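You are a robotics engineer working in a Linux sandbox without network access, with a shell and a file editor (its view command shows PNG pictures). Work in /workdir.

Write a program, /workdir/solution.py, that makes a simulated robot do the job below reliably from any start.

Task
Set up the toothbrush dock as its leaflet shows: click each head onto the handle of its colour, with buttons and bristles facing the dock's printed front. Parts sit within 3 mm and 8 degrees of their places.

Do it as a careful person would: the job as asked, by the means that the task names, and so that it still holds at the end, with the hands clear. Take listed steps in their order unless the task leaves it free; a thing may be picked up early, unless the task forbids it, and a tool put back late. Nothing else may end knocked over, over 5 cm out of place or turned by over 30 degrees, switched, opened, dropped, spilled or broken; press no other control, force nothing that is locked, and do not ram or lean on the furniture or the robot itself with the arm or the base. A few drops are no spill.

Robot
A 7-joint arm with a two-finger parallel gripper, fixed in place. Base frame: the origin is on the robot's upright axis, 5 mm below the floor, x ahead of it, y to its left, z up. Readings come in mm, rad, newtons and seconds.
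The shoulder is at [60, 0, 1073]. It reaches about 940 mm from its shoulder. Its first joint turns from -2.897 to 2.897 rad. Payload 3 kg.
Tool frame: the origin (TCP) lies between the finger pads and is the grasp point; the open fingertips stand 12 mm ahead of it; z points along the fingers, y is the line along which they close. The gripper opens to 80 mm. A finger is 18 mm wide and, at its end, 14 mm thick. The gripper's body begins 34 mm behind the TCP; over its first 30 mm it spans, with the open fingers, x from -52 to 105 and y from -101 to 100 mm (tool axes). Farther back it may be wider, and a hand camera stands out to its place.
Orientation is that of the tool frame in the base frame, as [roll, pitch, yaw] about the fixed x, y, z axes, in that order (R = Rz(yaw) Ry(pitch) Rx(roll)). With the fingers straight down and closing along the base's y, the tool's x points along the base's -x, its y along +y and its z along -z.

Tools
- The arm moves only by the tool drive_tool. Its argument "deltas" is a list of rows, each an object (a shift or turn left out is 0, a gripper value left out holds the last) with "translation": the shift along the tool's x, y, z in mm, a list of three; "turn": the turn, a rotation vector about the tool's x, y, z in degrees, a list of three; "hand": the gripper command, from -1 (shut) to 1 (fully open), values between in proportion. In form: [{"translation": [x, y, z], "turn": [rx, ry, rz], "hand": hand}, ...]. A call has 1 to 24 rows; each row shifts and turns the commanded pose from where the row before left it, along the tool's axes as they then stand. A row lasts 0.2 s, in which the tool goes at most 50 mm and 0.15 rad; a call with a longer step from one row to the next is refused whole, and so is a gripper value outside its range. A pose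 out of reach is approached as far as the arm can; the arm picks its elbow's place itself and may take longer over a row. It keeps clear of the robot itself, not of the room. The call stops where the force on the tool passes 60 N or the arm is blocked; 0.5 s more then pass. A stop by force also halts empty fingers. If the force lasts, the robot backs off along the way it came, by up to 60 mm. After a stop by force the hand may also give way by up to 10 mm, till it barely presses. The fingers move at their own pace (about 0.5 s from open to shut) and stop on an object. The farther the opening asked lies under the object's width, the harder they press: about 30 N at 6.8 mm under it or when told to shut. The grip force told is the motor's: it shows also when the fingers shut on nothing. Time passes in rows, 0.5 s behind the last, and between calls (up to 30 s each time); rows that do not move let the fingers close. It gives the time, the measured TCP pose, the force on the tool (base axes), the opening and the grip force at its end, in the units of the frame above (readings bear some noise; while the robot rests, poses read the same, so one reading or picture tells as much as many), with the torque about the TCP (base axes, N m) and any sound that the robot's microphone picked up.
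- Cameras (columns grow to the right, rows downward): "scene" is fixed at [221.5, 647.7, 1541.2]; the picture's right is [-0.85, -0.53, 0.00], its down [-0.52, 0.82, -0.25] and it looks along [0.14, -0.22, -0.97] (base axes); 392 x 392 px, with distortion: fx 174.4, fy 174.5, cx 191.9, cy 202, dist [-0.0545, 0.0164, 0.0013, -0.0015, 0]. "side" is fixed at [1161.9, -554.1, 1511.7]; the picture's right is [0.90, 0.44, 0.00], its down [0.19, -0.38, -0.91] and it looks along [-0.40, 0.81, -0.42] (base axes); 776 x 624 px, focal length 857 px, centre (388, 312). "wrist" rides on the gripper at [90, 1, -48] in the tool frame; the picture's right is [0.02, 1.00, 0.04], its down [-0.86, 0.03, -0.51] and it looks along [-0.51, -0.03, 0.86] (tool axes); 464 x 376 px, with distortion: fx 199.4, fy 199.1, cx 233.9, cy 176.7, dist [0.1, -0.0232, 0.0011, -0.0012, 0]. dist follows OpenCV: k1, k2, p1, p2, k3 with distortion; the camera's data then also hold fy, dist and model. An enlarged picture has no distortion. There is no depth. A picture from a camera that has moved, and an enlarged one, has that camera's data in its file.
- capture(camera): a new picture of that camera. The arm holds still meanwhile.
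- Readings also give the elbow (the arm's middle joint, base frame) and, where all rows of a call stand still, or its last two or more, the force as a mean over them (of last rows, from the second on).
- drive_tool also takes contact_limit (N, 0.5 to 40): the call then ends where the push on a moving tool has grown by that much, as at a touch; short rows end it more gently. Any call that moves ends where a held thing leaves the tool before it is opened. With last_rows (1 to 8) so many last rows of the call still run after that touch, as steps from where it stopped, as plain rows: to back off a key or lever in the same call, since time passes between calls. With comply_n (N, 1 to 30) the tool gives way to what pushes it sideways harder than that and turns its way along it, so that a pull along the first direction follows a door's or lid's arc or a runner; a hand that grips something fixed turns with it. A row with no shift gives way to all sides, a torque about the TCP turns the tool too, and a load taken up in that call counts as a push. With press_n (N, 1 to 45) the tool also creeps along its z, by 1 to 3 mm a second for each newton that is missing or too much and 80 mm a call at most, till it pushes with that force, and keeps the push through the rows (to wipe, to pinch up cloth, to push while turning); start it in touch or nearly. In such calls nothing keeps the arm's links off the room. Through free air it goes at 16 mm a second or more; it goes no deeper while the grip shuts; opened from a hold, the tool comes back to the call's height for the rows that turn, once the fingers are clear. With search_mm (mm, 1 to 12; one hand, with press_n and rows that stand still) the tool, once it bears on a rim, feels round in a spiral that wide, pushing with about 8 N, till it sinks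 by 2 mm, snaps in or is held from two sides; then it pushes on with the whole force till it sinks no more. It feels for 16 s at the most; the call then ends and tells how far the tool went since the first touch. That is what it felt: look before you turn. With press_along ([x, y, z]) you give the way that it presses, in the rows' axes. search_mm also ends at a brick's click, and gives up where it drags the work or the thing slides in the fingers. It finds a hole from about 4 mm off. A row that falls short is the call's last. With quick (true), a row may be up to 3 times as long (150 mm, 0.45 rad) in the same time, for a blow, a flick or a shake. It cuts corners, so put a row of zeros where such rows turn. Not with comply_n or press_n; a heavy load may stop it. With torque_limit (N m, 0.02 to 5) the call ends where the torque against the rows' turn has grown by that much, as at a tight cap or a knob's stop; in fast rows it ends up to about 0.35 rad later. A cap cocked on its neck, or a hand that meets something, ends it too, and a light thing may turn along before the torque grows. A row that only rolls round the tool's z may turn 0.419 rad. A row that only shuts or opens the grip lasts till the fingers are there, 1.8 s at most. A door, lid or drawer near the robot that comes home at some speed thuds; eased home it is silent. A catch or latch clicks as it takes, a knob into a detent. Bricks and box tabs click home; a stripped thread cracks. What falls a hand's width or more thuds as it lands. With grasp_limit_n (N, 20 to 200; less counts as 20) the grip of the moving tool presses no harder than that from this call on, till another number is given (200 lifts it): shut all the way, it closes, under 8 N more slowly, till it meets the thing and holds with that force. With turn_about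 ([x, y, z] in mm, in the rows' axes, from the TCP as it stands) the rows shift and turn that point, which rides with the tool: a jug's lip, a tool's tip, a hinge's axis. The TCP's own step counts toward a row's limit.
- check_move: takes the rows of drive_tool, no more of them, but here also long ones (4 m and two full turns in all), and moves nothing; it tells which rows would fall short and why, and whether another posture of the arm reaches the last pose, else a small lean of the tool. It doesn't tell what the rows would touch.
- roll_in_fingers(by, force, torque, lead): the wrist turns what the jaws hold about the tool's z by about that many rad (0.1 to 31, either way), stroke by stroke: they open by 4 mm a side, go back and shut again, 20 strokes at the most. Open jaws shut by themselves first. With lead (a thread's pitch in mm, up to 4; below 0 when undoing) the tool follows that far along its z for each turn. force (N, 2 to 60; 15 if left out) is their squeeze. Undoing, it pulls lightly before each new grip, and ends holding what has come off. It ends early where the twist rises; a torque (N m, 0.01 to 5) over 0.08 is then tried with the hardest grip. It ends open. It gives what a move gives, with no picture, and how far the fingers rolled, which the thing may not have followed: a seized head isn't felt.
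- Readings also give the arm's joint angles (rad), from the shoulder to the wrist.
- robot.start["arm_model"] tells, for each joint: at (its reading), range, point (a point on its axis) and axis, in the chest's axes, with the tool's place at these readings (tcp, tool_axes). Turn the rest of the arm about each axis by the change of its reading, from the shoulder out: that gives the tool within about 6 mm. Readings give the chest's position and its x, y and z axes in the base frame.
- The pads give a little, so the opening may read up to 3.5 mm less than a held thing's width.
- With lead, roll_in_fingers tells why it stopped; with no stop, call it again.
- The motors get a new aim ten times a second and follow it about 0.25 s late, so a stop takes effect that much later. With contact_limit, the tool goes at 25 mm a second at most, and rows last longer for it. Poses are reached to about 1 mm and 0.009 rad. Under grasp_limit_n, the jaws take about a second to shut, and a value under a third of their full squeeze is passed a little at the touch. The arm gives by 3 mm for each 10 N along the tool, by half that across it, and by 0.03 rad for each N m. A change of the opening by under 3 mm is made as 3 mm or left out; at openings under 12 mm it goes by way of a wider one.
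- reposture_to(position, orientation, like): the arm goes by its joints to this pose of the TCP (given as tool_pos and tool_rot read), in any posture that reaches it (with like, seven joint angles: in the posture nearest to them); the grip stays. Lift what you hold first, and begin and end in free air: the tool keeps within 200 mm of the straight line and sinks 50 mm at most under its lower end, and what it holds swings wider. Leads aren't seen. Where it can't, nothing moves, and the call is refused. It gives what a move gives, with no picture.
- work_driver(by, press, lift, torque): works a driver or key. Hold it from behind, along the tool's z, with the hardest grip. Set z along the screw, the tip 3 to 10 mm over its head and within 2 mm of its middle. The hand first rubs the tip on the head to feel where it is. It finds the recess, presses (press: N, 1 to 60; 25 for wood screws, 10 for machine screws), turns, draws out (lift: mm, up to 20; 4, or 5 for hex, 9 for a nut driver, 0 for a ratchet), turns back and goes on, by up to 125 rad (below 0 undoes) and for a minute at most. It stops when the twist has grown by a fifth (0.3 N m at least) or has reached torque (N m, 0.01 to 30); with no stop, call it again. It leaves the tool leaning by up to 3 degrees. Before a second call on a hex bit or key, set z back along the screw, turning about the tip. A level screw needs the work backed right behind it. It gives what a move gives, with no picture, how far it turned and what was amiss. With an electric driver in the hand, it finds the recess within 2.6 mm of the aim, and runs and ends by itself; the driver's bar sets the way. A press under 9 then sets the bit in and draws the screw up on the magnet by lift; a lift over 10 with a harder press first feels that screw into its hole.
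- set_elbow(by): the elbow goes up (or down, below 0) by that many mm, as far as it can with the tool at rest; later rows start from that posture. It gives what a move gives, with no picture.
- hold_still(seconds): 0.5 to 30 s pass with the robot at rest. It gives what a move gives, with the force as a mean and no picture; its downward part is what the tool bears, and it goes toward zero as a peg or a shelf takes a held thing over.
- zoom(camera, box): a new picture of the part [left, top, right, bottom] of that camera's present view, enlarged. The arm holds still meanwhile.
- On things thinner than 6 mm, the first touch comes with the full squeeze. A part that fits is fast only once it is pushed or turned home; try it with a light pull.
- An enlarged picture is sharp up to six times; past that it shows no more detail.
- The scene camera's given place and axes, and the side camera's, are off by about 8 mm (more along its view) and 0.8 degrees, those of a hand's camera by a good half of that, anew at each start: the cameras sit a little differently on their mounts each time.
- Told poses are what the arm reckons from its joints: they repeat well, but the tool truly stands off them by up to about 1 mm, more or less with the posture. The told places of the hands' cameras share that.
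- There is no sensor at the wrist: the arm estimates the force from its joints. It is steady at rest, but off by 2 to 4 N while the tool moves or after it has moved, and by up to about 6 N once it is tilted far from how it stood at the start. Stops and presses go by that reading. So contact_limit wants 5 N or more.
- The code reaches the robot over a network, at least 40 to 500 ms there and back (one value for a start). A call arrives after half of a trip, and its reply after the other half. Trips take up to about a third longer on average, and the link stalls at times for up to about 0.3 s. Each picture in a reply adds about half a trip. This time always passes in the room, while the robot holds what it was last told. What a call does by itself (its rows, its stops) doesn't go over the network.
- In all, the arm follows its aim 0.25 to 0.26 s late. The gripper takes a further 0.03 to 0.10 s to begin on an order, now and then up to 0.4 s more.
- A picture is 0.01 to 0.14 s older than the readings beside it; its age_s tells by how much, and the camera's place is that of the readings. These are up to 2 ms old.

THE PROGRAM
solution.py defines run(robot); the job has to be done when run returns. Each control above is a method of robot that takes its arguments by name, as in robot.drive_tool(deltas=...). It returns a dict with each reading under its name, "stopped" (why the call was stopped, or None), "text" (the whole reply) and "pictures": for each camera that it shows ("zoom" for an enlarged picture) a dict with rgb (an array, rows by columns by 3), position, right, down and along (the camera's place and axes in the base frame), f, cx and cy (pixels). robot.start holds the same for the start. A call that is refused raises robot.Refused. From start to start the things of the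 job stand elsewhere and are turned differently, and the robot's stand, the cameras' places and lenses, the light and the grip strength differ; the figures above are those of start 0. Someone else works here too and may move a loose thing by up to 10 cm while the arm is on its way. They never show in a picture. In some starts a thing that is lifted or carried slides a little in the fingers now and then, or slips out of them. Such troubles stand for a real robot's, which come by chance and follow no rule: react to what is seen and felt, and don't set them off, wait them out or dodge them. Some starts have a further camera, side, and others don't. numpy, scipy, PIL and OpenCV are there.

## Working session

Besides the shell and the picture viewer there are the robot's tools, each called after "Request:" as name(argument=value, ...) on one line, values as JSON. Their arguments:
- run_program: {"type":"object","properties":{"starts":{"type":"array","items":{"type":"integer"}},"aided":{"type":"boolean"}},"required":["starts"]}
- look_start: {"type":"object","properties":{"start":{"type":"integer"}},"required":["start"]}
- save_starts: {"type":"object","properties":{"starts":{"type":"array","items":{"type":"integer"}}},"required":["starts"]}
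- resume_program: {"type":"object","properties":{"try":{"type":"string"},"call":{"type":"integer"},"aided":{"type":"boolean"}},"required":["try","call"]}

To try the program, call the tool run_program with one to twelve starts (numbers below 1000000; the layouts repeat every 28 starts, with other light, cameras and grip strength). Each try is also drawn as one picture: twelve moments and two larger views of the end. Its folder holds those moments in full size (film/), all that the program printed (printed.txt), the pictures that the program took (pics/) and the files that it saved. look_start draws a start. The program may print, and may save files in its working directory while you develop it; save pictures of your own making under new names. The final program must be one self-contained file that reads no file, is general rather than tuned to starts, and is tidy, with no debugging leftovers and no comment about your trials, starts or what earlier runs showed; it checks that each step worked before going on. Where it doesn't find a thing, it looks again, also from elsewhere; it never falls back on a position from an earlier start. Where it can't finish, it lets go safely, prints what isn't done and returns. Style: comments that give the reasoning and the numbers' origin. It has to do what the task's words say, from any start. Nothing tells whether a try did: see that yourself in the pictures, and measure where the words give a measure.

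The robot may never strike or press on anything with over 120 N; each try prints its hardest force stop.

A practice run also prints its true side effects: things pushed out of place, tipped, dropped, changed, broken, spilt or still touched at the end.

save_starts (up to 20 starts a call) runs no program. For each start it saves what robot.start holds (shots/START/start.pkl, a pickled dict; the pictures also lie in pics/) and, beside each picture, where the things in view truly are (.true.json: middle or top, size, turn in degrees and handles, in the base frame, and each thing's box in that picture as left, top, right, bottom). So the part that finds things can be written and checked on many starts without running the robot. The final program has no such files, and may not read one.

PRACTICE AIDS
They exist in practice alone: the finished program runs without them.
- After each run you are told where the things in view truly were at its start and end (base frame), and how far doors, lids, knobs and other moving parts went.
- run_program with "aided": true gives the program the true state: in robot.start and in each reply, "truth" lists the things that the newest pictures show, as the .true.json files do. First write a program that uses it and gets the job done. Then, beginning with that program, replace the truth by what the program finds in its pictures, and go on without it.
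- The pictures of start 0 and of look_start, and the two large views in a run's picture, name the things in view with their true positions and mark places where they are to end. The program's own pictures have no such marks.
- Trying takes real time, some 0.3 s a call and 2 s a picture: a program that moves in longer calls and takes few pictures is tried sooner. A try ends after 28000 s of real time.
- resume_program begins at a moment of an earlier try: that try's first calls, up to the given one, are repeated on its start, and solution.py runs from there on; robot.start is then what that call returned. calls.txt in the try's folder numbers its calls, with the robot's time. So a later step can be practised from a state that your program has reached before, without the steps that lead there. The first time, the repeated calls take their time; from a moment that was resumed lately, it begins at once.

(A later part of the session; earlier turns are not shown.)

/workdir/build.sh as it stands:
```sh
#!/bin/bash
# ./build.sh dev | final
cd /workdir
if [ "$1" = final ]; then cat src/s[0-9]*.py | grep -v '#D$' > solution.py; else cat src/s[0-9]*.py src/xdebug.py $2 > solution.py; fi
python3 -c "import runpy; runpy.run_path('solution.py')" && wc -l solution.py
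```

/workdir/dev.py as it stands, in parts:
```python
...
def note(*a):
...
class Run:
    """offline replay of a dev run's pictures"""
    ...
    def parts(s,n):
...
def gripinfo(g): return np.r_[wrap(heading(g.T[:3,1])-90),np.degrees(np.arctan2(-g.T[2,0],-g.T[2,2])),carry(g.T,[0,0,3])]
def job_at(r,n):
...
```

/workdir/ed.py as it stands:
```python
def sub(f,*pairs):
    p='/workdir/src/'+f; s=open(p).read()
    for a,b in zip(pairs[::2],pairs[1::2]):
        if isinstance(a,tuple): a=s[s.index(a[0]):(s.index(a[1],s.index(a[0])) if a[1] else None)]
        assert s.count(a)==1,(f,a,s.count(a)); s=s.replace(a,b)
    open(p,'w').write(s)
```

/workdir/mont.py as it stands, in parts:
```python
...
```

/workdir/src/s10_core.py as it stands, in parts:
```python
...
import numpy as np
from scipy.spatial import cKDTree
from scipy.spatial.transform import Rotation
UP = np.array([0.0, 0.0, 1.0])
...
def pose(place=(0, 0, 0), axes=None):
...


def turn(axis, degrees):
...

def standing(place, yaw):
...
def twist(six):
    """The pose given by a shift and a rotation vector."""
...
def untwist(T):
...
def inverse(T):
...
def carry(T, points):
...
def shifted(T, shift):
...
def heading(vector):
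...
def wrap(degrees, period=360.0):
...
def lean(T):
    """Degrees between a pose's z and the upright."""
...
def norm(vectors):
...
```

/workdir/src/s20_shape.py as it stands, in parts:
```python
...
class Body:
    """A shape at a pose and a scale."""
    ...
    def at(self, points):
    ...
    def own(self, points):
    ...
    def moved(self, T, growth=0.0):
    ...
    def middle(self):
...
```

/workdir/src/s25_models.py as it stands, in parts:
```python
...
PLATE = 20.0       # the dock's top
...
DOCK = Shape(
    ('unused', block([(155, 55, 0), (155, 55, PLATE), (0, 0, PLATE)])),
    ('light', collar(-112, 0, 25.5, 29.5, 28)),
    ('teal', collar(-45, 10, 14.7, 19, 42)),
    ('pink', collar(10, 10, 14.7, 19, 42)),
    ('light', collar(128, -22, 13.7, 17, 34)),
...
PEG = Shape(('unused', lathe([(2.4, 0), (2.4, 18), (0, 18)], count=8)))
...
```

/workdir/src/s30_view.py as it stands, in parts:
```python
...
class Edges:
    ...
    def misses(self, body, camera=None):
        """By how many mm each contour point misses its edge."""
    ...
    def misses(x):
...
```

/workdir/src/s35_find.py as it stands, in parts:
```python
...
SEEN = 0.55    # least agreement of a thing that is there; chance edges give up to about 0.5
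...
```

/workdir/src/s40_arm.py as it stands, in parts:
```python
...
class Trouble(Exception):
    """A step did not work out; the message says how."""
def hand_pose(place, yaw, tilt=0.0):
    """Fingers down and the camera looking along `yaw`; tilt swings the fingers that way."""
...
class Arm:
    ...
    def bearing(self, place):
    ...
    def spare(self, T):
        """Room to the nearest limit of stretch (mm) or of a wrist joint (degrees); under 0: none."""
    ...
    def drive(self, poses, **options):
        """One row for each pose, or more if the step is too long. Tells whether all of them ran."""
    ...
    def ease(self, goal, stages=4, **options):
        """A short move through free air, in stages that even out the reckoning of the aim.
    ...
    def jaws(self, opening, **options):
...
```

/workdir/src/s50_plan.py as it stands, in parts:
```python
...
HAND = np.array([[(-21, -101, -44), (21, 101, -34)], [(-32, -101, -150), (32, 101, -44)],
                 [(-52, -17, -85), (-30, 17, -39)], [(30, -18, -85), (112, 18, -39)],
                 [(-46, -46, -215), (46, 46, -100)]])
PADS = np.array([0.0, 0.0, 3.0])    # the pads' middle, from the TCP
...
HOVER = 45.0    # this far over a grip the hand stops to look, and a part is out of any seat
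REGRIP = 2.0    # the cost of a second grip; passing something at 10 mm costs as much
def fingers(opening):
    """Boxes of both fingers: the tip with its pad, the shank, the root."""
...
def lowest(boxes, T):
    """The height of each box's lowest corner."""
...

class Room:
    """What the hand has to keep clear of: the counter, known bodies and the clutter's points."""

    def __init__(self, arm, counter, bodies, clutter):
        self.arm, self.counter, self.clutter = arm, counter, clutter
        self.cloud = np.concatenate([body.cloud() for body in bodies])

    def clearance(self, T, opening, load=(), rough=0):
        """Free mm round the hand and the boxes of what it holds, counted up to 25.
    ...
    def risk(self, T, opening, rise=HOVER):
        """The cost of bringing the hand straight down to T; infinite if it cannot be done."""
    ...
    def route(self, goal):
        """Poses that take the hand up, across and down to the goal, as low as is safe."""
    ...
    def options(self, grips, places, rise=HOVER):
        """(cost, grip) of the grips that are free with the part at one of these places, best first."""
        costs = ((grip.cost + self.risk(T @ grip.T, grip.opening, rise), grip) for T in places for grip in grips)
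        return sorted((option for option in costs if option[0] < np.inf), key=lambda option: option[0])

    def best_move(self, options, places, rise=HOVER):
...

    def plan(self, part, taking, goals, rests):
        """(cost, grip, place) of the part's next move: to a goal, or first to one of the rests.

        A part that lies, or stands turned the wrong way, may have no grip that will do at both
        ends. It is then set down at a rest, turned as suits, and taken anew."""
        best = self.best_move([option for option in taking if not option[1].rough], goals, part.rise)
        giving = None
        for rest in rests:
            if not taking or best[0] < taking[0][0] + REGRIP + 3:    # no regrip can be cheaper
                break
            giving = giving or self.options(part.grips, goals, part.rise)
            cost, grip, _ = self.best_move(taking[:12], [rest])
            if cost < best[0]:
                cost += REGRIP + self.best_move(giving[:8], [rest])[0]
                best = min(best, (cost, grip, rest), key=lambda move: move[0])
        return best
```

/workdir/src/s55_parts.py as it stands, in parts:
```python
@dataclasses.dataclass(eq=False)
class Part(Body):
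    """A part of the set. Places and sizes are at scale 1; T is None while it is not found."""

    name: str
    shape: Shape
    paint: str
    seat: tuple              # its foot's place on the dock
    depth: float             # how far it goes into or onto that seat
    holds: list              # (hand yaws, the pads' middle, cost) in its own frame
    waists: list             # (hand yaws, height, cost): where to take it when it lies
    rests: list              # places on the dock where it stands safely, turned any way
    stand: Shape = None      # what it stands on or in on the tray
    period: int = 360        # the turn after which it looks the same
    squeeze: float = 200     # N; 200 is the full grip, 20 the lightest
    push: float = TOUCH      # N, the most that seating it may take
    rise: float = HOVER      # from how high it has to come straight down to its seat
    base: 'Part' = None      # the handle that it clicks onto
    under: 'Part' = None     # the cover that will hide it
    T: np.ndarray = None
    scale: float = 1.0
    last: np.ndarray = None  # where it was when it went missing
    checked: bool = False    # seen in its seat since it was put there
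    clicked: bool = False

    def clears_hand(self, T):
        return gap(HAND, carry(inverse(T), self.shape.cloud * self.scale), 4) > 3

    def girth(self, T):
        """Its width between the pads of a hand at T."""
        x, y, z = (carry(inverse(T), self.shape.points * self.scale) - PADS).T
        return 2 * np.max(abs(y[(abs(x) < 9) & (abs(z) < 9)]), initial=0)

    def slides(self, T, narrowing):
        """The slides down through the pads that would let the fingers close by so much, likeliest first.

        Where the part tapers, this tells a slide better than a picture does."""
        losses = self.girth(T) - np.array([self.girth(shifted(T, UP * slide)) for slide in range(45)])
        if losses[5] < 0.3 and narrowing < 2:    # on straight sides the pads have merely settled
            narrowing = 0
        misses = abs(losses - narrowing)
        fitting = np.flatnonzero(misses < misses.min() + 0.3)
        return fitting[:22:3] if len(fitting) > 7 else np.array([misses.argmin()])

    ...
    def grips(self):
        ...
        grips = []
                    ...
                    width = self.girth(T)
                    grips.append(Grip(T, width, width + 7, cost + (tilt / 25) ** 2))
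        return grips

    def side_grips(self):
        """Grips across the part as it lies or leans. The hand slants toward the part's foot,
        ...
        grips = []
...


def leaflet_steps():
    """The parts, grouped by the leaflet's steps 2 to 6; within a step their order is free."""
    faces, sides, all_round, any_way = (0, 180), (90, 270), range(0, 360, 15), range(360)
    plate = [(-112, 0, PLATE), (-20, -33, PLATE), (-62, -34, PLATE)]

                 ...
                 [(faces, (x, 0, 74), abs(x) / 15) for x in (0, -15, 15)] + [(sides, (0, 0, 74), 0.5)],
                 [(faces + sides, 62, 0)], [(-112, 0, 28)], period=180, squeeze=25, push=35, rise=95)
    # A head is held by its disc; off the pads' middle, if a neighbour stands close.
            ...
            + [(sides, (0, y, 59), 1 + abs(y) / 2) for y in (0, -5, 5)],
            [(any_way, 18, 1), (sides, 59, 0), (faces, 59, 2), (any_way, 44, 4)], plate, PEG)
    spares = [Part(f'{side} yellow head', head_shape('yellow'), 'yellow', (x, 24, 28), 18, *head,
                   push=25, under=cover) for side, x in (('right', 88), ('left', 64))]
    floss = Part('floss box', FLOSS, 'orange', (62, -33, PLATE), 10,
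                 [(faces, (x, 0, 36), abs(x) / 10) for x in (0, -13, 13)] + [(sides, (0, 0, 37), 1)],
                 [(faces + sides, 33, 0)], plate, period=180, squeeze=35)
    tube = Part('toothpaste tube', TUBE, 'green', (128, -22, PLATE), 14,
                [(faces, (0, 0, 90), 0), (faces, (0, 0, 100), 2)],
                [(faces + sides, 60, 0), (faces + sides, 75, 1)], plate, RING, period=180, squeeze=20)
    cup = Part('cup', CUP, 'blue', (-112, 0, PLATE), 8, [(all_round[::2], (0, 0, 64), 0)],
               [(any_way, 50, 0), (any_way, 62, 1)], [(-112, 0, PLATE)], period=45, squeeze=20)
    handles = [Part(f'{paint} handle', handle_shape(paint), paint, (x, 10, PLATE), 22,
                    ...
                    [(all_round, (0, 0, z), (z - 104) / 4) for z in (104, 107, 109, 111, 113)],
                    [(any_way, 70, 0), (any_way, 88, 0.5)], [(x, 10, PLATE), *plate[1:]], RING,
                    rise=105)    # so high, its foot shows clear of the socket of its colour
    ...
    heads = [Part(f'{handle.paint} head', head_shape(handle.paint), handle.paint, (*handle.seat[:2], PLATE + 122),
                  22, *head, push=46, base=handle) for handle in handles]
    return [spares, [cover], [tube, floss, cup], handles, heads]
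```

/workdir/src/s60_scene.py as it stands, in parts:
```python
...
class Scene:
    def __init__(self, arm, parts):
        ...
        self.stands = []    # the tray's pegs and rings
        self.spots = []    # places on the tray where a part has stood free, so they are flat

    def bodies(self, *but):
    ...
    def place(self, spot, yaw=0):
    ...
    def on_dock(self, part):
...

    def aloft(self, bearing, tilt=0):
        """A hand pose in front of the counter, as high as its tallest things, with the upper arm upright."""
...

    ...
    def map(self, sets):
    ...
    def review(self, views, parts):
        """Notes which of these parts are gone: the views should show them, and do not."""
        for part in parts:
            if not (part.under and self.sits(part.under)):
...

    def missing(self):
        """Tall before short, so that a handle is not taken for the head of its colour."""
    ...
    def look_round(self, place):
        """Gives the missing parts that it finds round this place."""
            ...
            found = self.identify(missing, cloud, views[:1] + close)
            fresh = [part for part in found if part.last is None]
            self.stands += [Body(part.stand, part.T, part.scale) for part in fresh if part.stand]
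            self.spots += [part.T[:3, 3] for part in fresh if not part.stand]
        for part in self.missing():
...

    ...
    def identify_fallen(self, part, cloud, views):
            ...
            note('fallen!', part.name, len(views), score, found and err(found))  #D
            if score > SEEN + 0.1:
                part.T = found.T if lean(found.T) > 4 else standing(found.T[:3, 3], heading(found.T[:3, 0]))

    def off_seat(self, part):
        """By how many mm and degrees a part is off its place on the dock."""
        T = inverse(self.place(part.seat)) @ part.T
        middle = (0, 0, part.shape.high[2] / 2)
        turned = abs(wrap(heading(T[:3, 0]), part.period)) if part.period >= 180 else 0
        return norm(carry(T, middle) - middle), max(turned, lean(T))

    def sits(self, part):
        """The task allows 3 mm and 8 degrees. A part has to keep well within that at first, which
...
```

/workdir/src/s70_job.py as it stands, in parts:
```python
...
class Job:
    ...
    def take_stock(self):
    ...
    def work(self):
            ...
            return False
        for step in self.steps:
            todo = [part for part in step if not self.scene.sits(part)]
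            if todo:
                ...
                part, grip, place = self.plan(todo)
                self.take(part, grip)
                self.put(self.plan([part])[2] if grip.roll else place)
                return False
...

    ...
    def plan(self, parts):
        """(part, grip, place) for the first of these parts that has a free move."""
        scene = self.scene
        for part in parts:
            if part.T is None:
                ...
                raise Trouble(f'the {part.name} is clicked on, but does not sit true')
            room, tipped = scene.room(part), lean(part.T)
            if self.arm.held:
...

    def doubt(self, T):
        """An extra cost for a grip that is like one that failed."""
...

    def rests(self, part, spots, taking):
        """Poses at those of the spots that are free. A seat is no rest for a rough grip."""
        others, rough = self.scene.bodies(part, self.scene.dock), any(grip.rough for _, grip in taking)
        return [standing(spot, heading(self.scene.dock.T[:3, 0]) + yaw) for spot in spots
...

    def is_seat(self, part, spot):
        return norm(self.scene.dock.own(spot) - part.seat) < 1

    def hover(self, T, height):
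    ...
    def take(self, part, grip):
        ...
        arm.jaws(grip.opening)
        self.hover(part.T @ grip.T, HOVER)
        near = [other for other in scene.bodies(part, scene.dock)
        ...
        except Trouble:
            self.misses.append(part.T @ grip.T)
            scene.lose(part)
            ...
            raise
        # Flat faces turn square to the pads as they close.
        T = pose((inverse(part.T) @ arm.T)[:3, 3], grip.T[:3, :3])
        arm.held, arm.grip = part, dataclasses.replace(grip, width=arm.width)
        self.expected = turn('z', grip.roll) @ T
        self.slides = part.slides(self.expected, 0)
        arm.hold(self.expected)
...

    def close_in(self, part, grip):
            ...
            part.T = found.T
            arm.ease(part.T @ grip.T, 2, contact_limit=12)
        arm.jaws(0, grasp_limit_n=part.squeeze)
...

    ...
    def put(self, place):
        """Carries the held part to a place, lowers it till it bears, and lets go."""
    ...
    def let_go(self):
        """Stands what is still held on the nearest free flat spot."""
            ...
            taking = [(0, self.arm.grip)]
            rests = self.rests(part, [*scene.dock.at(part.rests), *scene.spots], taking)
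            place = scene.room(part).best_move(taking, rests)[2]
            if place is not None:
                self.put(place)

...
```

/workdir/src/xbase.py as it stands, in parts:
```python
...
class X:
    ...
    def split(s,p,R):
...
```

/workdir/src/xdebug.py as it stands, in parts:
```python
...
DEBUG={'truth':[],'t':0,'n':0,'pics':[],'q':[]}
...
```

```bash
cd /workdir && python3 - <<'E'
from ed import sub
sub('s10_core.py',"from scipy.spatial import cKDTree","from scipy.spatial import Delaunay, cKDTree")
sub('s50_plan.py',
("@dataclasses.dataclass(eq=False)\nclass Grip","class Room"),
'''@dataclasses.dataclass(eq=False)
class Grip:
    approach: np.ndarray  # the hand's pose in the part's frame as the fingers close
    T: np.ndarray         # the same, once the pads have turned the part square
    width: float          # of the part, between the pads
    opening: float        # to come in with
    cost: float
    rough: bool = False   # good enough to set the part down on the flat, but not to seat it

    @property
    def rights(self):
        """Whether the part can be stood up with it; the hand may hang a little over the dock's edge."""
        return lowest(HAND, self.T).min() > -6 and lowest(fingers(self.opening), self.T).min() > 2


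''',
"self.risk(T @ grip.T, grip.opening, rise), grip) for T in places","self.risk(T @ grip.approach, grip.opening, rise), grip) for T in places",
("    def plan(self, part, taking",None),
'''    def regrip(self, taking, giving, rests, best=(np.inf, None, None)):
        """(cost, grip, rest) of a move to one of the rests from which one of the `giving` grips
        can take the part on, if that beats the best move so far."""
        for rest in rests if taking and giving else ():
            if best[0] < taking[0][0] + giving[0][0] + REGRIP + 2.5:
                break
            cost, grip, _ = self.best_move(taking[:12], [rest])
            if cost + giving[0][0] + REGRIP < best[0]:
                cost += REGRIP + self.best_move(giving[:8], [rest])[0]
                best = min(best, (cost, grip, rest), key=lambda move: move[0])
        return best


''')
sub('s55_parts.py',
("    def girth(self","    def slides"),
'''    def between_pads(self, T, reach=9):
        """How far along the closing line its surface lies, within reach of the pads' middle."""
        x, y, z = (carry(inverse(T), self.shape.points * self.scale) - PADS).T
        return np.r_[0, y[(abs(x) < reach) & (abs(z) < reach)]]

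    def girth(self, T):
        return np.ptp(self.between_pads(T))

''',
"Grip(T, width, width + 7,","Grip(T, T, width, width + 7,",
("    def side_grips(self):","def leaflet_steps"),
'''    def pinch(self, T, cost, skew=0, roll=0):
        """The rough grip near T, with the fingertips just over what the part lies on.

        The closing pads will swing the part round by `skew` degrees and roll it by `roll`."""
        up = self.T[2, :3]
        T = shifted(T, up * max(self.cloud()[:, 2].min() + 2.3 - lowest(fingers(0), self.T @ T).min(), 0))
        pads = pose(carry(T, PADS))
        approach, T = pads @ twist([0, 0, 0, *np.radians(skew) * up]) @ inverse(pads) @ T, turn('z', roll) @ T
        loose, tight = self.between_pads(approach, 13), self.between_pads(T)
        approach, T = (P @ pose((0, (y.min() + y.max()) / 2, 0)) for P, y in ((approach, loose), (T, tight)))
        return Grip(approach, T, np.ptp(tight), np.ptp(loose) + 8, cost + (abs(skew) + abs(roll)) / 8, rough=True)

    def rough_grips(self):
        """Grips for the part as it lies or leans.

        Across it, the hand slants toward its foot, so that taking and standing it up share the
        quarter turn. End to end it can only be lifted out of a gap and laid down elsewhere."""
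        grips = []
        for (yaws, height, cost), way, slant in itertools.product(self.waists, (1, -1), range(-30, 46, 15)):
            yaw, tilt = heading(-way * self.T[2, :3]), way * (lean(self.T) - slant)
            roll = min((wrap(square - yaw) for square in yaws), key=abs)
            T = hand_pose(UP * height * self.scale, yaw, tilt) @ pose(-PADS)
            if abs(roll) < 50:
                grips += [self.pinch(T, cost + (tilt / 40) ** 2, skew, roll) for skew in (0, -20, 20, -40, 40)]
        for way, slant in itertools.product((90, -90), (0, -20, 20)) if lean(self.T) > 80 else ():
            T = hand_pose(self.middle(), heading(self.T[:3, 2]) + way, slant) @ pose(-PADS)
            grips.append(self.pinch(inverse(self.T) @ T, 8))
        return [grip for grip in grips
                if grip.width > 3 and grip.opening < 81 and self.clears_hand(grip.approach) and self.clears_hand(grip.T)]

    def laid_at(self, spot, yaw):
        """Its pose, lying as it does now, with its middle over the spot and turned by `yaw` degrees."""
        return standing(spot, yaw) @ pose(-np.r_[self.middle()[:2], self.cloud()[:, 2].min()]) @ self.T


''')
sub('s60_scene.py',
"self.spots = []    # places on the tray where a part has stood free, so they are flat","self.homes = []    # where parts stood on the tray, whose floor is flat between them",
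"self.spots += [part.T[:3, 3] for part in fresh if not part.stand]","self.homes += [part.T[:3, 3] for part in fresh]",
"if part.last is None]","if part.last is None and not self.on_dock(part)]",
"    def aloft(self",
'''    def free_spots(self, part):
        """Up to three places on the tray that lie as far as can be from all that stands on it."""
        homes, spots = np.array(self.homes), []
        if len(homes) < 5:
            return spots
        grid = np.median(homes, 0) + list(itertools.product(range(-150, 151, 10), range(-150, 151, 10), [0]))
        grid = grid[Delaunay(homes[:, :2]).find_simplex(grid[:, :2]) >= 0]
        for spot in grid[np.argsort(-cKDTree(self.room(part).cloud[:, :2]).query(grid[:, :2])[0])]:
            if len(spots) < 3 and all(norm(spot - other) > 45 for other in spots):
                spots.append(spot)
        return spots

    def aloft(self''',
"""            if score > SEEN + 0.1:
                part.T = found.T if lean(found.T) > 4 else standing(found.T[:3, 3], heading(found.T[:3, 0]))
""",
"""            if score > SEEN + 0.1:
                part.T = found.T if lean(found.T) > 4 else standing(found.T[:3, 3], heading(found.T[:3, 0]))
                self.ground(part)

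    def ground(self, part):
        \"\"\"Raises a part that was measured to lie a little inside the dock or the counter.\"\"\"
        points = self.dock.own(part.cloud())
        level = PLATE * np.all(abs(points[:, :2]) < DOCK.high[:2] - 4, 1)
        part.T = shifted(part.T, UP * np.clip(np.max(level - points[:, 2]) * part.scale, 0, 3))
""")
sub('s70_job.py',
"self.put(self.plan([part])[2] if grip.roll else place)","self.put(place)",
("            room, tipped = scene.room(part)","    def doubt"),
'''            cost, grip, place = self.next_move(part)
            note('plan', part.name, 1, cost, grip and gripinfo(grip), grip and self.scene.dock.own(place[:3, 3]), grip and lean(place))  #D
            if grip:
                return part, grip, place
        raise Trouble(f'there is no free way to move the {part.name}')

    def next_move(self, part):
        """(cost, grip, place) of the part's next move, if possible straight to its seat.

        A part that stands turned the wrong way, or lies, may have no grip that will do at both ends.
        It is then stood at a rest, turned as suits, and taken anew. If it lies so that it cannot
        even be stood up, it is first laid down elsewhere."""
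        scene, room, tipped = self.scene, self.scene.room(part), lean(part.T)
        if self.arm.held:
            grips, taking = [], [(0, self.arm.grip)]
        else:
            grips = (part.grips if tipped < 25 else []) + (part.rough_grips() if tipped > 8 else [])
            taking = sorted(((cost + self.doubt(part.T @ grip.approach), grip) for cost, grip
                             in room.options(grips, [part.T])), key=lambda option: option[0])
        goals = [scene.place(part.seat, yaw) for yaw in range(0, 360, part.period)]
        move = room.best_move([option for option in taking if not option[1].rough], goals, part.rise)
        if taking and move[0] > taking[0][0] + REGRIP + 3:    # else no regrip can be cheaper
            righting = [option for option in taking if option[1].rights]
            giving = room.options(part.grips, goals, part.rise)
            for spots in (scene.dock.at(part.rests), scene.free_spots(part)):
                move = room.regrip(righting, giving, self.rests(part, spots, righting), move)
                if move[1]:
                    return move
            giving = [(0, grip) for grip in sorted(grips, key=lambda grip: grip.cost) if grip.rights]
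            move = room.regrip(taking, giving, self.beds(part) if tipped > 80 else [])
        return move

''',
"        scene = self.scene\n        for part in parts:","        for part in parts:",
"    def is_seat(self",
'''    def beds(self, part):
        """Free poses for a lying part, on the dock or on the tray."""
        scene = self.scene
        cloud, beds = scene.room(part).cloud, []
        for spot in [*scene.free_spots(part), *scene.dock.at(part.rests)]:
            things = cKDTree(cloud[cloud[:, 2] > spot[2] + 2, :2])
            poses = (part.laid_at(spot, yaw) for yaw in range(0, 360, 15))
            beds += [T for T in poses if things.query(part.moved(T).cloud()[:, :2])[0].min() > 4]
        return beds

    def is_seat(self''',
"self.hover(part.T @ grip.T, HOVER)","self.hover(part.T @ grip.approach, HOVER)",
"self.misses.append(part.T @ grip.T)","self.misses.append(part.T @ grip.approach)",
("        # Flat faces turn square","        self.slides = part"),
"""        arm.held, arm.grip = part, dataclasses.replace(grip, width=arm.width)
        self.expected = grip.T @ pose((inverse(part.T @ grip.approach) @ arm.T)[:3, 3])
""",
"arm.ease(part.T @ grip.T, 2","arm.ease(part.T @ grip.approach, 2",
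"*scene.spots]","*scene.free_spots(part)]",
"others, rough = self.scene.bodies(part, self.scene.dock), any","others = self.scene.bodies(part, self.scene.dock) + self.scene.stands\n        rough = any")
E
cat > src/xfault.py <<'E'


# ---- fault injection
import random
_travel=Scene.travel
FAULT={'armed':None,'rng':None}
def travel(self,T):
    arm=self.arm
    if arm.held and FAULT['armed'] is arm.held:
        FAULT['armed']=None
        way=self.room().route(T); k=FAULT['rng'].randrange(len(way)+1)
        arm.drive(way[:k]); note('DROP',arm.held.name,k,len(way),self.dock.own(arm.held.T[:3,3]))
        arm.jaws(arm.width+8); arm.jaws(0); arm.robot.hold_still(seconds=2)
        raise Trouble('the held thing left the tool')
    return _travel(self,T)
Scene.travel=travel
def seek(self):
    places=[part.last for part in self.missing() if part.last is not None]
    if not places: return _seek(self)
    places+=list(self.dock.at([(-390,30,0),(-150,30,0)]))
    while places and self.missing(): self.look_round(np.r_[places.pop(0)[:2],self.dock.T[2,3]+70])
_seek=Scene.seek; Scene.seek=seek
_do=Job.do
def do(self):
    rng=FAULT['rng']=random.Random(int(self.arm.robot.start['pictures']['wrist']['rgb'].sum()))
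    self.take_stock(); order=list(self.parts); self.scene.parts=list(order)
    for part in order:
        if part not in self.scene.parts or part.base and not self.scene.sits(part.base): continue
        self.steps=[[part]]; FAULT['armed']=armed=part if rng.random()<0.6 else None; n=DEBUG['n']
        stock=self.take_stock; self.take_stock=lambda: setattr(self,'take_stock',stock)
        try: _do(self); note('RESULT ok',part.name,bool(armed),DEBUG['n']-n)
        except Trouble as e:
            note('RESULT FAIL',part.name,bool(armed),e)
            try: self.let_go()
            except Trouble as e: note('RESULT letgo',e)
            if self.arm.held: return
        for p in self.scene.missing(): note('RESULT gone',p.name); self.scene.parts.remove(p)
Job.do=do
E
./build.sh dev src/xfault.py && cat > /tmp/p.py <<'E'
exec(open('/workdir/dev.py').read())
for rn in ('015_start0','015_start13','015_start3'):
  r=Run(rn); first=None
  for l in open(r.dir+'/log.txt'):
    import re
    m=re.match(r'(\d+) plan ([a-z ]+) \d+ (.*)',l)
    if m:
        n=[k for k in r.ns if k>int(m[1])][0]; j=job_at(r,n)
        if not first: first=[copy.copy(p) for p in j.parts]
        j.scene.homes=[p.T[:3,3] for p in first]; j.scene.stands=[Body(p.stand,p.T,p.scale) for p in first if p.stand]
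        t=time.time(); c,g,p=j.next_move(j.P[m[2]])
        if abs(c-float(m[3].split()[0]))>.3 or time.time()-t>6: note(m[2],m[3],'->',c,gripinfo(g),r.dock.own(p[:3,3]),time.time()-t)
  print([r.dock.own(s) for s in j.scene.free_spots(j.parts[0])])
E
python3 /tmp/p.py
```

```text
1832 solution.py
[array([-266.71,   57.9 ,    3.05]), array([-309.16,   28.69,    3.06]), array([-321.08,  -20.4 ,    3.06])]
[array([-267.05,  103.39,    3.71]), array([-283.26,   51.11,    3.71]), array([-407.33,   91.27,    3.71])]
[array([-270.8 ,   93.33,    3.62]), array([-314.14,   66.16,    3.6 ]), array([-400.02,   40.19,    3.54])]
```

```bash
cd /workdir && cat > /tmp/q.py <<'E'
exec(open('/workdir/dev.py').read())
import re,collections,multiprocessing as mp
def lying(p,rng):
    best=None; roll=rng.uniform(0,360) if p.period!=180 else rng.choice([90,270])
    if 'head' in p.name: roll=rng.choice([90,0,180,45,135])+180
    for t in np.arange(80,101,.5):
        T=turn('y',t)@turn('z',roll); q=p.moved(T); h=q.at((0,0,p.shape.high[2]*.4))[2]-q.cloud()[:,2].min()
        if not best or h<best[0]: best=(h,T)
    return best[1]
def one(rn):
  r=Run(rn); first=None; rng=np.random.default_rng(1); out=[]; done=set()
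  for l in open(r.dir+'/log.txt'):
    m=re.match(r'(\d+) plan ([a-z ]+) \d+ (.*)',l)
    if m and m[2] not in done:
        done.add(m[2]); n=[k for k in r.ns if k>int(m[1])][0]; j=job_at(r,n); s=j.scene
        if not first: first=[copy.copy(p) for p in j.parts]
        s.homes=[p.T[:3,3] for p in first]; s.stands=[Body(p.stand,p.T,p.scale) for p in first if p.stand]
        p=j.P[m[2]]; a=p.T[:3,3].copy(); b=s.place(p.seat)[:3,3]; cloud=s.room(p).cloud
        for k in range(2):
            for _ in range(300):
                p.T=lying(p,rng); x=a+(b-a)*rng.uniform()+rng.normal(0,25,3); o=r.dock.own(x); on=np.all(abs(o[:2])<[155,55]); x[2]=r.dock.at((0,0,20 if on else 4))[2]
                p.T=p.laid_at(x,rng.uniform(0,360))
                if cKDTree(cloud[cloud[:,2]>x[2]+2,:2]).query(p.cloud()[:,:2])[0].min()>2: break
            res=''; t=time.time()
            for _ in range(4):
                c,g,T=j.next_move(p)
                if not g: res+='X'; break
                p.T=T; res+='b' if lean(T)>45 else 'S' if s.sits(p) else 'r'
                if res[-1]=='S': break
            out.append((p.name.split()[-1]+'y'*('yell' in p.name),('d:' if on else '')+res,time.time()-t))
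  return out
with mp.Pool(2) as pool: R=sum(pool.map(one,['015_start0','015_start13','015_start3','015_start10','014_start7','014_start5'],1),[])
for k in sorted({r[0] for r in R}): print(k,dict(collections.Counter(r[1] for r in R if r[0]==k)),'%.0f s'%max(r[2] for r in R if r[0]==k))
E
time python3 /tmp/q.py
```

```text
box {'d:X': 4, 'X': 3, 'd:rS': 1, 'brS': 2, 'rS': 2} 11 s
cover {'X': 12} 1 s
cup {'rS': 9, 'bbbb': 1, 'brS': 2} 35 s
handle {'rS': 20, 'brS': 1, 'd:X': 2, 'X': 1} 13 s
head {'X': 7, 'rS': 10, 'd:X': 3, 'brS': 4} 15 s
heady {'X': 17, 'd:X': 3, 'd:rS': 2, 'd:brS': 1, 'rS': 1} 6 s
tube {'d:X': 2, 'X': 4, 'd:rS': 3, 'rS': 3} 3 s
real	4m40.048s
user	9m1.881s
sys	0m0.167s
```

```bash
cd /workdir && python3 - <<'E'
from ed import sub
sub('s55_parts.py',"x, y, z = (carry(inverse(T), self.shape.points * self.scale) - PADS).T","x, y, z = (carry(inverse(T), np.r_[self.shape.points, self.shape.cloud] * self.scale) - PADS).T")
s=open('/tmp/q.py').read()
s=s.replace("if not g: res+='X'; break","""if not g:
                    G=p.rough_grips(); room=s.room(p); bare=s.room(*j.parts)
                    res+='X'+('nogrips' if not G else 'norest' if room.options(G,[p.T]) else 'parts' if bare.options(G,[p.T]) else 'fixed'); break""")
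open('/tmp/q.py','w').write(s)
E
time python3 /tmp/q.py
```

```text
box {'d:Xnorest': 2, 'Xnorest': 3, 'd:rS': 1, 'brS': 2, 'rS': 2, 'd:Xfixed': 2} 11 s
cover {'Xparts': 9, 'brS': 1, 'rS': 1, 'Xfixed': 1} 4 s
cup {'rS': 9, 'bbbb': 1, 'brS': 2} 35 s
handle {'rS': 20, 'brS': 1, 'd:Xparts': 2, 'Xparts': 1} 13 s
head {'Xnorest': 5, 'rS': 10, 'd:Xparts': 3, 'brS': 4, 'Xparts': 2} 15 s
heady {'Xparts': 13, 'Xnorest': 3, 'd:Xnorest': 3, 'd:rS': 2, 'd:brS': 1, 'Xfixed': 1, 'rS': 1} 7 s
tube {'d:Xfixed': 1, 'Xfixed': 4, 'd:Xnorest': 1, 'd:rS': 3, 'rS': 3} 3 s
real	5m13.390s
user	9m57.149s
sys	0m0.189s
```

```bash
cd /workdir && python3 - <<'E'
from ed import sub
sub('s55_parts.py',
("    def laid_at(self","def leaflet_steps"),"\n",
"np.ptp(loose) + 8","np.ptp(loose) + 7",
"[(faces + sides, 62, 0)], [(-112","[(faces + sides, z, 0) for z in (50, 68)], [(-112",
"[(any_way, 18, 1), (sides, 59, 0), (faces, 59, 2), (any_way, 44, 4)], plate, PEG)",
"[(any_way, 9, 3), (any_way, 20, 1), (any_way, 44, 4), (sides, 59, 0), (faces, 59, 2)])",
"18, *head,\n","18, *head, plate, PEG,\n",
"22, *head, push=46","22, *head, plate[1:], PEG, push=46",
"[(faces + sides, 33, 0)]","[(faces + sides, z, (33 - z) / 10) for z in (11, 22, 33)]",
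"[(faces + sides, 60, 0), (faces + sides, 75, 1)]","[(faces + sides, z, abs(z - 60) / 15) for z in (30, 45, 60, 75, 90)]",
"[(any_way, 70, 0), (any_way, 88, 0.5)]","[(any_way, z, abs(z - 70) / 30) for z in (52, 70, 88)]")
sub('s70_job.py',
("        for step in self.steps:\n","                self.take(part, grip)"),
"""        fallen = [part for part in self.scene.bodies() if lean(part.T) > 25]
        for step in [fallen, *self.steps]:
            todo = [part for part in step if not self.scene.sits(part)]
            if todo:
                part, grip, place = self.plan(todo)
""",
"""        raise Trouble(f'there is no free way to move the {part.name}')
""",
'''        return self.make_room(parts[0])

    def make_room(self, blocked):
        """(part, grip, rest) of a move that takes the nearest neighbour out of the hand's way."""
        scene = self.scene

        def distance(place):
            return norm((place - blocked.middle())[:2])

        for part in sorted(scene.bodies(blocked, scene.dock), key=lambda part: distance(part.middle())):
            if self.arm.held or distance(part.middle()) > 130:    # beyond the hand's widest part
                break
            if scene.is_loose(part):
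                taking = self.takes(part, part.all_grips())
                spots = [spot for spot in scene.spots(part) if distance(spot) > 140]
                _, grip, rest = scene.room(part).best_move(taking[:12], self.rests(part, spots, taking), part.rise)
                note('room', part.name, len(taking), len(spots), grip and gripinfo(grip))  #D
                if grip:
                    return part, grip, rest
        raise Trouble(f'there is no free way to move the {blocked.name}')
''',
("        scene, room, tipped = self.scene","    def rests(self"),
'''        scene, room = self.scene, self.scene.room(part)
        taking = [(0, self.arm.grip)] if self.arm.held else self.takes(part, part.all_grips())
        goals = [scene.place(part.seat, yaw) for yaw in range(0, 360, part.period)]
        move = room.best_move([option for option in taking if not option[1].rough], goals, part.rise)
        if taking and move[0] > taking[0][0] + REGRIP + 3:    # else no regrip can be cheaper
            righting = [option for option in taking if option[1].rights]
            giving = room.options(part.grips, goals, part.rise)
            for spots in np.split(scene.spots(part), [len(part.rests)]):    # the dock before the tray
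                move = room.regrip(righting, giving, self.rests(part, spots, righting), move)
                if move[1]:
                    return move
            for cost, grip in taking[:20:5] if lean(part.T) > 80 else ():
                settled = part.moved(part.T @ grip.approach @ inverse(grip.T))
                giving = sorted(((other.cost, dataclasses.replace(other, T=other.approach))
                                 for other in settled.rough_grips() if other.rights), key=lambda option: option[0])
                move = room.regrip([(cost, grip)], giving, self.beds(part, settled), move)
                if move[1]:
                    break
        return move

    def takes(self, part, grips):
        """(cost, grip) of the grips that are free now, best first. One like a failed one costs more."""
        def doubt(T):
            return sum(4 for miss in self.misses if norm(untwist(inverse(miss) @ T) * [1, 1, 1, 25, 25, 25]) < 10)

        options = self.scene.room(part).options(grips, [part.T])
        return sorted(((cost + doubt(part.T @ grip.approach), grip) for cost, grip in options), key=lambda option: option[0])

''',
("    def beds(self","    def is_seat"),
'''    def beds(self, part, settled):
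        """Free poses in which a lying part can be laid down as it will sit in the fingers."""
        lying = pose(-np.r_[settled.middle()[:2], part.cloud()[:, 2].min()]) @ settled.T
        cloud, beds = self.scene.room(part).cloud, []
        for spot in self.scene.spots(part):
            things = cKDTree(cloud[cloud[:, 2] > spot[2] + 2, :2])
            poses = (standing(spot, yaw) @ lying for yaw in range(0, 360, 15))
            beds += [T for T in poses if things.query(part.moved(T).cloud()[:, :2])[0].min() > 4]
        return beds

''',
"[*scene.dock.at(part.rests), *scene.free_spots(part)]","scene.spots(part)")
sub('s55_parts.py',"    def pinch(self",
'''    def all_grips(self):
        tipped = lean(self.T)
        return (self.grips if tipped < 25 else []) + (self.rough_grips() if tipped > 8 else [])

    def pinch(self''')
sub('s60_scene.py',("    def free_spots","    def aloft"),
'''    def is_loose(self, part):
        """Whether it can be lifted without taking something else along."""
        return not (part.clicked or any(other.clicked and other.base is part for other in self.parts)
                    or (part.under and self.sits(part.under)))

    def spots(self, part):
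        """The part's rests on the dock, then the three places on the tray that have most room."""
        homes, spots = np.array(self.homes), list(self.dock.at(part.rests))
        if len(homes) > 4:
            grid = np.median(homes, 0) + list(itertools.product(range(-150, 151, 10), range(-150, 151, 10), [0]))
            grid = grid[Delaunay(homes[:, :2]).find_simplex(grid[:, :2]) >= 0]
            for spot in grid[np.argsort(-cKDTree(self.room(part).cloud[:, :2]).query(grid[:, :2])[0])]:
                if len(spots) < len(part.rests) + 3 and all(norm(spot - other) > 45 for other in spots):
                    spots.append(spot)
        return np.array(spots)

''')
s=open('/tmp/q.py').read()
s=s.replace("p.T=p.laid_at(x,rng.uniform(0,360))","p.T=standing(x,rng.uniform(0,360))@pose(-np.r_[p.middle()[:2],p.cloud()[:,2].min()])@p.T")
s=s.replace("for _ in range(4):\n                c,g,T=j.next_move(p)\n","""keep=[(q,q.T) for q in j.parts]
            for _ in range(10):
                try: q,g,T=j.plan([p])
                except Trouble: g=None
                if g and q is not p: q.T=T; res+='m'; continue
""").replace("            out.append((p.name","            for q,T in keep: q.T=T\n            out.append((p.name").replace("def lying","note=lambda *a:0\ndef lying")
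open('/tmp/q.py','w').write(s)
E
./build.sh dev src/xfault.py; time timeout 570 python3 /tmp/q.py
```

```text
1858 solution.py
real	9m30.006s
user	0m0.530s
sys	0m0.024s
```

```bash
cd /workdir && pkill -f /tmp/q.py; sed -e "s/^with mp.Pool.*/import cProfile; cProfile.run('R=one(\"015_start3\")','\/tmp\/prof')/" -e "s/for k in range(2)/for k in range(1)/" /tmp/q.py > /tmp/q1.py; time timeout 560 python3 /tmp/q1.py; python3 -c "
import pstats; pstats.Stats('/tmp/prof').sort_stats('cumtime').print_stats(16)" | cut -c1-130 | tail -20
```

```text
box {'d:brS': 1} 10 s
cover {'mmmmbrS': 1} 15 s
cup {'bbbbbbbbbb': 1} 76 s
handle {'rS': 2} 10 s
head {'rS': 1, 'd:mmmrS': 1} 18 s
heady {'mmmmmXnorest': 1, 'mmmXnorest': 1} 25 s
tube {'d:rS': 1} 3 s

   ncalls  tottime  percall  cumtime  percall filename:lineno(function)
        1    0.000    0.000  195.531  195.531 {built-in method builtins.exec}
        1    0.003    0.003  195.531  195.531 <string>:1(<module>)
        1    0.255    0.255  195.528  195.528 /tmp/q1.py:11(one)
       43    0.002    0.000  190.762    4.436 /workdir/src/s70_job.py:69(plan)
    44337    0.374    0.000  176.750    0.004 /workdir/src/s50_plan.py:74(risk)
       43    0.009    0.000  152.783    3.553 /workdir/src/s70_job.py:101(next_move)
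532906/126898    0.192    0.000  139.712    0.001 {built-in method builtins.sorted}
       92    0.000    0.000  139.570    1.517 /workdir/src/s50_plan.py:114(options)
    13908    0.023    0.000  139.559    0.010 /workdir/src/s50_plan.py:117(<genexpr>)
    33926    0.109    0.000  139.536    0.004 /workdir/src/s50_plan.py:116(<genexpr>)
    75356    1.402    0.000  127.617    0.002 /workdir/src/s50_plan.py:60(clearance)
   188516   35.325    0.000   98.783    0.001 /workdir/src/s50_plan.py:23(gap)
       65    0.001    0.000   63.561    0.978 /workdir/src/s70_job.py:127(takes)
 15077345   54.293    0.000   54.293    0.000 {method 'reduce' of 'numpy.ufunc' objects}
    88674    1.265    0.000   48.157    0.001 /workdir/src/s40_arm.py:91(spare)
   341378   15.852    0.000   46.797    0.000 /workdir/src/s40_arm.py:67(wrist)


real	3m16.040s
user	3m23.592s
sys	0m0.087s
```

```bash
cd /workdir && sed -i -e "s/G=p.rough_grips(); room=s.room(p)/[note('  ',c,gripinfo(g),g.rights,lowest(HAND,g.T).min(),g.opening) for c,g in j.takes(p,p.all_grips())[:8]]; note(r.dock.own(p.middle()),heading(p.T[:3,2])-j.arm.bearing(p.middle()),norm((p.middle()-j.arm.shoulder)[:2]),len(j.beds(p,p)),[(q.name,*map(int,r.dock.own(q.T[:3,3])[:2])) for q in j.parts],np.int32(r.dock.own(s.spots(p))[:,:2]).tolist()); G=p.rough_grips(); room=s.room(p)/" -e "s/if m and m\[2\] not in done/if m and 'yell' in m[2] and m[2] not in done/" -e "s/^import cProfile.*/R=one('015_start3')/" /tmp/q1.py; python3 /tmp/q1.py
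```

```text
heady {'mmmmmXnorest': 1, 'mmmXnorest': 1} 19 s
```

```bash
cd /workdir && sed -i "s/^note=lambda.*//" /tmp/q1.py; python3 /tmp/q1.py | cut -c1-420
```

```text
plan right yellow head 1 inf None None None
room teal head 2 2 [-90.0 -20.0 0.0 -5.0 58.8]
plan right yellow head 1 inf None None None
room left yellow head 49 3 [-90.0 0.0 0.0 0.0 58.8]
plan right yellow head 1 inf None None None
room teal handle 215 3 [45.0 10.0 0.0 0.0 110.7]
plan right yellow head 1 inf None None None
room cover 7 1 None
room pink head 23 2 [-90.0 -20.0 0.0 0.0 58.8]
plan right yellow head 1 inf None None None
room cover 7 1 None
room pink handle 516 3 [-135.0 -20.0 0.0 0.0 108.7]
plan right yellow head 1 inf None None None
room cover 17 1 None
room floss box 1 3 None
   14.42 [-45.0 -160.0 -4.4 -5.6 33.0] False -70.69 73.43
[-373.7 40.3 11.4] -135.31 599.34 34 [('right yellow head', -399, 61), ('left yellow head', -112, 0), ('cover', -323, 83), ('toothpaste tube', -213, 11), ('floss box', -276, 17), ('cup', -228, 96), ('teal handle', -45, 10), ('pink handle', 9, 9), ('teal head', -19, -33), ('pink head', -62, -33)] [[-112, 0], [-19, -32], [-62, -33], [-400, 40], [-343, 24], [-278, 72]]
plan left yellow head 1 inf None None None
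room toothpaste tube 24 3 [0.0 -10.0 0.0 0.0 89.7]
plan left yellow head 1 inf None None None
room floss box 4 3 None
room pink head 31 3 [-90.0 10.0 0.0 0.0 58.8]
plan left yellow head 1 inf None None None
room floss box 11 4 [0.0 10.0 0.0 0.0 35.9]
plan left yellow head 1 inf None None None
   5.44 [135.0 61.0 5.4 -5.4 19.8] False -57.79 20.95
   6.54 [135.0 76.0 4.5 -4.5 19.8] False -78.68 20.95
   7.45 [135.0 61.0 5.2 -5.2 8.8] False -68.75 20.92
   7.92 [135.0 61.0 5.4 -5.4 19.8] False -57.79 29.26
   8.55 [135.0 76.0 4.3 -4.3 8.9] False -89.65 20.93
   8.61 [135.0 91.0 3.0 -3.0 19.9] False -93.66 20.95
   9.01 [135.0 76.0 4.5 -4.5 19.8] False -78.68 29.33
   9.57 [135.0 76.0 4.5 -4.5 19.8] False -78.68 29.33
[-229.7 -35.0 11.5] 43.15 521.09 33 [('right yellow head', 87, 24), ('left yellow head', -209, -61), ('cover', -323, 83), ('toothpaste tube', -19, -33), ('floss box', -357, 24), ('cup', -228, 96), ('teal handle', -376, 99), ('pink handle', -438, 95), ('teal head', -386, -12), ('pink head', -400, 40)] [[-112, 0], [-19, -32], [-62, -33], [-272, 36], [-421, 19], [-322, 30]]
heady {'mmmmmXnorest': 1, 'mmmXnorest': 1} 20 s
```

```bash
cd /workdir && python3 - <<'E'
from ed import sub
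sub('s55_parts.py',"range(-30, 46, 15)","(-30, -15, 0, 17, 34)",
"[(any_way, 50, 0), (any_way, 62, 1)], [(-112, 0, PLATE)]","[(any_way, 50, 0), (any_way, 62, 1)], [plate[0], (-17.5, -31, PLATE)]")
E
cat > /tmp/q2.py <<'E'
s=open('/tmp/q.py').read(); exec(s[:s.index('def one')].replace('note=lambda *a:0',''))
r=Run('015_start3'); n=[int(l.split()[0]) for l in open(r.dir+'/log.txt') if ' plan ' in l][0]; n=[k for k in r.ns if k>n][0]; j=job_at(r,n); s=j.scene
s.homes=[p.T[:3,3] for p in j.parts]; s.stands=[Body(p.stand,p.T,p.scale) for p in j.parts if p.stand]
for name,x,y in [('left yellow head', -112, 0), ('teal handle', -45, 10), ('pink handle', 9, 9), ('teal head', -19, -33), ('pink head', -62, -33)]: j.P[name].T=s.place((x,y,20))
p=j.parts[0]; p.T=turn('y',90)@turn('z',45); p.T=standing(r.dock.at((-373.7,40.3,4)),j.arm.bearing(r.dock.at((-373,40,0)))-135)@pose(-np.r_[p.middle()[:2],p.cloud()[:,2].min()])@p.T
room=s.room(p); G=sorted([g for g in p.rough_grips() if g.rights],key=lambda g:g.cost); B=j.beds(p,p); print(len(G),len(B),collections.Counter(tuple(np.int32(r.dock.own(p.moved(b).middle())[:2]).tolist()) for b in B))
for g in G[:10]:
    note(g.cost,gripinfo(g),g.opening,max(room.clearance(b@g.approach,g.opening) for b in B),max(j.arm.spare(b@g.approach) for b in B),min(room.risk(b@g.approach,g.opening) for b in B),min(room.risk(T@g.T,g.opening) for T in j.rests(p,s.spots(p),[(0,g)])))
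E
python3 /tmp/q2.py
```

```text
45 34 Counter({(-400, 40): 24, (-343, 24): 10})
2.96 [135.0 -56.0 -3.2 3.2 19.9] 20.95 -18.43 52.19 inf inf
5.46 [135.0 -56.0 -3.2 3.2 19.9] 30.03 -18.43 51.23 inf inf
5.46 [135.0 -56.0 -3.2 3.2 19.9] 30.03 -18.43 54.84 inf inf
5.96 [135.0 -56.0 -3.2 3.2 43.9] 19.81 -18.43 54.09 inf 2.15
7.33 [135.0 -73.0 -2.3 2.3 43.9] 21.01 8.38 42.69 3.09 inf
7.58 [90.0 -56.0 0.0 4.5 58.8] 23.50 -18.43 55.36 inf 1.29
7.96 [135.0 -56.0 -3.2 3.2 19.9] 40.98 -18.43 53.59 inf inf
7.96 [135.0 -56.0 -3.2 3.2 19.9] 40.98 -18.43 52.41 inf inf
8.46 [135.0 -56.0 -3.2 3.2 43.9] 31.03 -18.43 51.76 inf 2.15
8.46 [135.0 -56.0 -3.2 3.2 43.9] 35.16 -18.43 53.83 inf 2.15
```

```bash
cd /workdir && python3 - <<'E'
from ed import sub
sub('s55_parts.py',
("        return [grip for grip in grips\n","\n\ndef leaflet_steps"),
"""        ground = self.cloud()[:, 2].min()
        return [grip for grip in grips if lowest(HAND, self.T @ grip.approach).min() > ground + 2
                and grip.opening < 81 and self.clears_hand(grip.approach) and self.clears_hand(grip.T)]
""",
"cost + (abs(skew) + abs(roll)) / 8","cost + abs(skew) / 8 + abs(roll) / 15")
sub('s50_plan.py',"lowest(HAND, self.T).min() > -6","lowest(HAND, self.T).min() > -5")
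sub('s70_job.py',("    def make_room","    def next_move"),
'''    def make_room(self, blocked):
        """(part, grip, rest) of a move that takes a neighbour out of the hand's way."""
        scene = self.scene
        loose = [part for part in scene.bodies(blocked, scene.dock) if scene.is_loose(part)]
        rooms = {part: Room(self.arm, -np.inf, [part], np.zeros((0, 3))) for part in loose}
        ways = []
        for cost, grip in [] if self.arm.held else scene.room(blocked, *loose).options(blocked.all_grips(), [blocked.T]):
            parts = [part for part in loose if rooms[part].risk(blocked.T @ grip.approach, grip.opening) == np.inf]
            ways.append((cost + 5 * len(parts) + 10 * (not grip.rights), parts))
        for part in dict.fromkeys(part for _, parts in sorted(ways, key=lambda way: way[0]) for part in parts):
            taking = self.takes(part)
            for spot in scene.spots(part)[::-1]:    # the rests on the dock may be needed yet
                if norm((spot - blocked.middle())[:2]) > 130:    # beyond the hand's widest part
                    _, grip, rest = scene.room(part).best_move(taking[:12], self.rests(part, [spot], taking), part.rise)
                    if grip:
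                        note('room', part.name, len(taking), gripinfo(grip), scene.dock.own(spot))  #D
                        return part, grip, rest
        raise Trouble(f'there is no free way to move the {blocked.name}')

''',
"self.takes(part, part.all_grips())","self.takes(part)","def takes(self, part, grips)","def takes(self, part)","options(grips, [part.T])","options(part.all_grips(), [part.T])")
E
sed -i 's/for k in range(2)/for k in range(1)/' /tmp/q.py; ./build.sh dev src/xfault.py && (python3 /tmp/q.py > /tmp/q.out 2>&1 &) ; sleep 500; cat /tmp/q.out
```

```text
1859 solution.py
box {'d:rS': 2, 'd:brS': 1, 'Xnorest': 1, 'd:mmmmXnorest': 1, 'd:mXnorest': 1} 25 s
cover {'mmbbbbbbbb': 2, 'mbrS': 1, 'mmmmbbbbbb': 1, 'mmmbbbbbbb': 1, 'mrS': 1} 24 s
cup {'rS': 6} 7 s
handle {'rS': 8, 'd:rS': 1, 'Xfixed': 1, 'mbrS': 1, 'brS': 1} 20 s
head {'rS': 9, 'brS': 1, 'd:mbrS': 1, 'd:mrS': 1} 10 s
heady {'mmmmmmmmmm': 5, 'd:mbrS': 1, 'mmmmmbrS': 1, 'mmbbbbbbbb': 1, 'mmmmXparts': 1, 'mmmbbbbbbb': 1, 'mmmrS': 1, 'd:mXnorest': 1} 93 s
tube {'d:rS': 3, 'Xfixed': 1, 'rS': 1, 'brS': 1} 5 s
```

```bash
cd /workdir && python3 - <<'E'
from ed import sub
sub('s55_parts.py',"(-20, -33, PLATE)","(-17.5, -35, PLATE)","[plate[0], (-17.5, -31, PLATE)]","plate[:2]","[(-112, 0, 28)]","[(-112, 0, 28), plate[1]]",
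"    clicked: bool = False\n","    clicked: bool = False\n    set_aside: bool = False  # moved once already to make room for another part\n")
sub('s70_job.py',
"if scene.is_loose(part)]","if scene.is_loose(part) and not part.set_aside]",
"                        return part, grip, rest\n","                        part.set_aside = True\n                        return part, grip, rest\n",
("            for cost, grip in taking[:20:5]","    def takes"),
'''            if lean(part.T) > 80:
                return self.lay_elsewhere(part, taking)
        return move

    def lay_elsewhere(self, part, taking):
        """(cost, grip, place) of a move after which a lying part can be stood up."""
        room, rests = self.scene.room(part), self.rests(part, self.scene.spots(part), taking)
        for cost, grip in taking[:20:5]:
            settled = part.moved(part.T @ grip.approach @ inverse(grip.T))
            giving = [(other.cost, dataclasses.replace(other, T=other.approach))
                      for other in sorted(settled.rough_grips([0]), key=lambda other: other.cost)
                      if other.rights and room.best_move([(0, other)], rests[::2])[1]]
            move = room.regrip([(cost, grip)], giving, self.beds(part, settled))
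            if move[1]:
                break
        return move

''')
sub('s55_parts.py',"def rough_grips(self):","def rough_grips(self, skews=(0, -20, 20, -40, 40)):","for skew in (0, -20, 20, -40, 40)]","for skew in skews]")
E
./build.sh dev src/xfault.py && sed -i "s/^R=one.*/R=one('015_start0')/; s/if m and 'yell' in m\[2\]/if m and m[2] in ('cover','floss box')/; s/j.takes(p,p.all_grips())\[:8\]/j.takes(p)[:4]/" /tmp/q1.py && python3 /tmp/q1.py | cut -c1-200
```

```text
1869 solution.py
plan cover 1 inf None None None
[-177.9 105.4 19.2] 9.47 826.87 41 [('right yellow head', 87, 23), ('left yellow head', 64, 23), ('cover', -173, 64), ('toothpaste tube', -246, -46), ('floss box', -294, -49), ('cup', -234, 57), ('tea
plan floss box 1 30.11 [-90.0 -73.0 0.0 -5.6 32.7] [-62.0 -34.0 20.0] 0.00
plan floss box 1 9.41 [-180.0 -40.0 -12.9 0.0 35.6] [62.0 -33.0 20.0] 0.00
box {'d:rS': 1} 4 s
cover {'Xfixed': 1} 1 s
```

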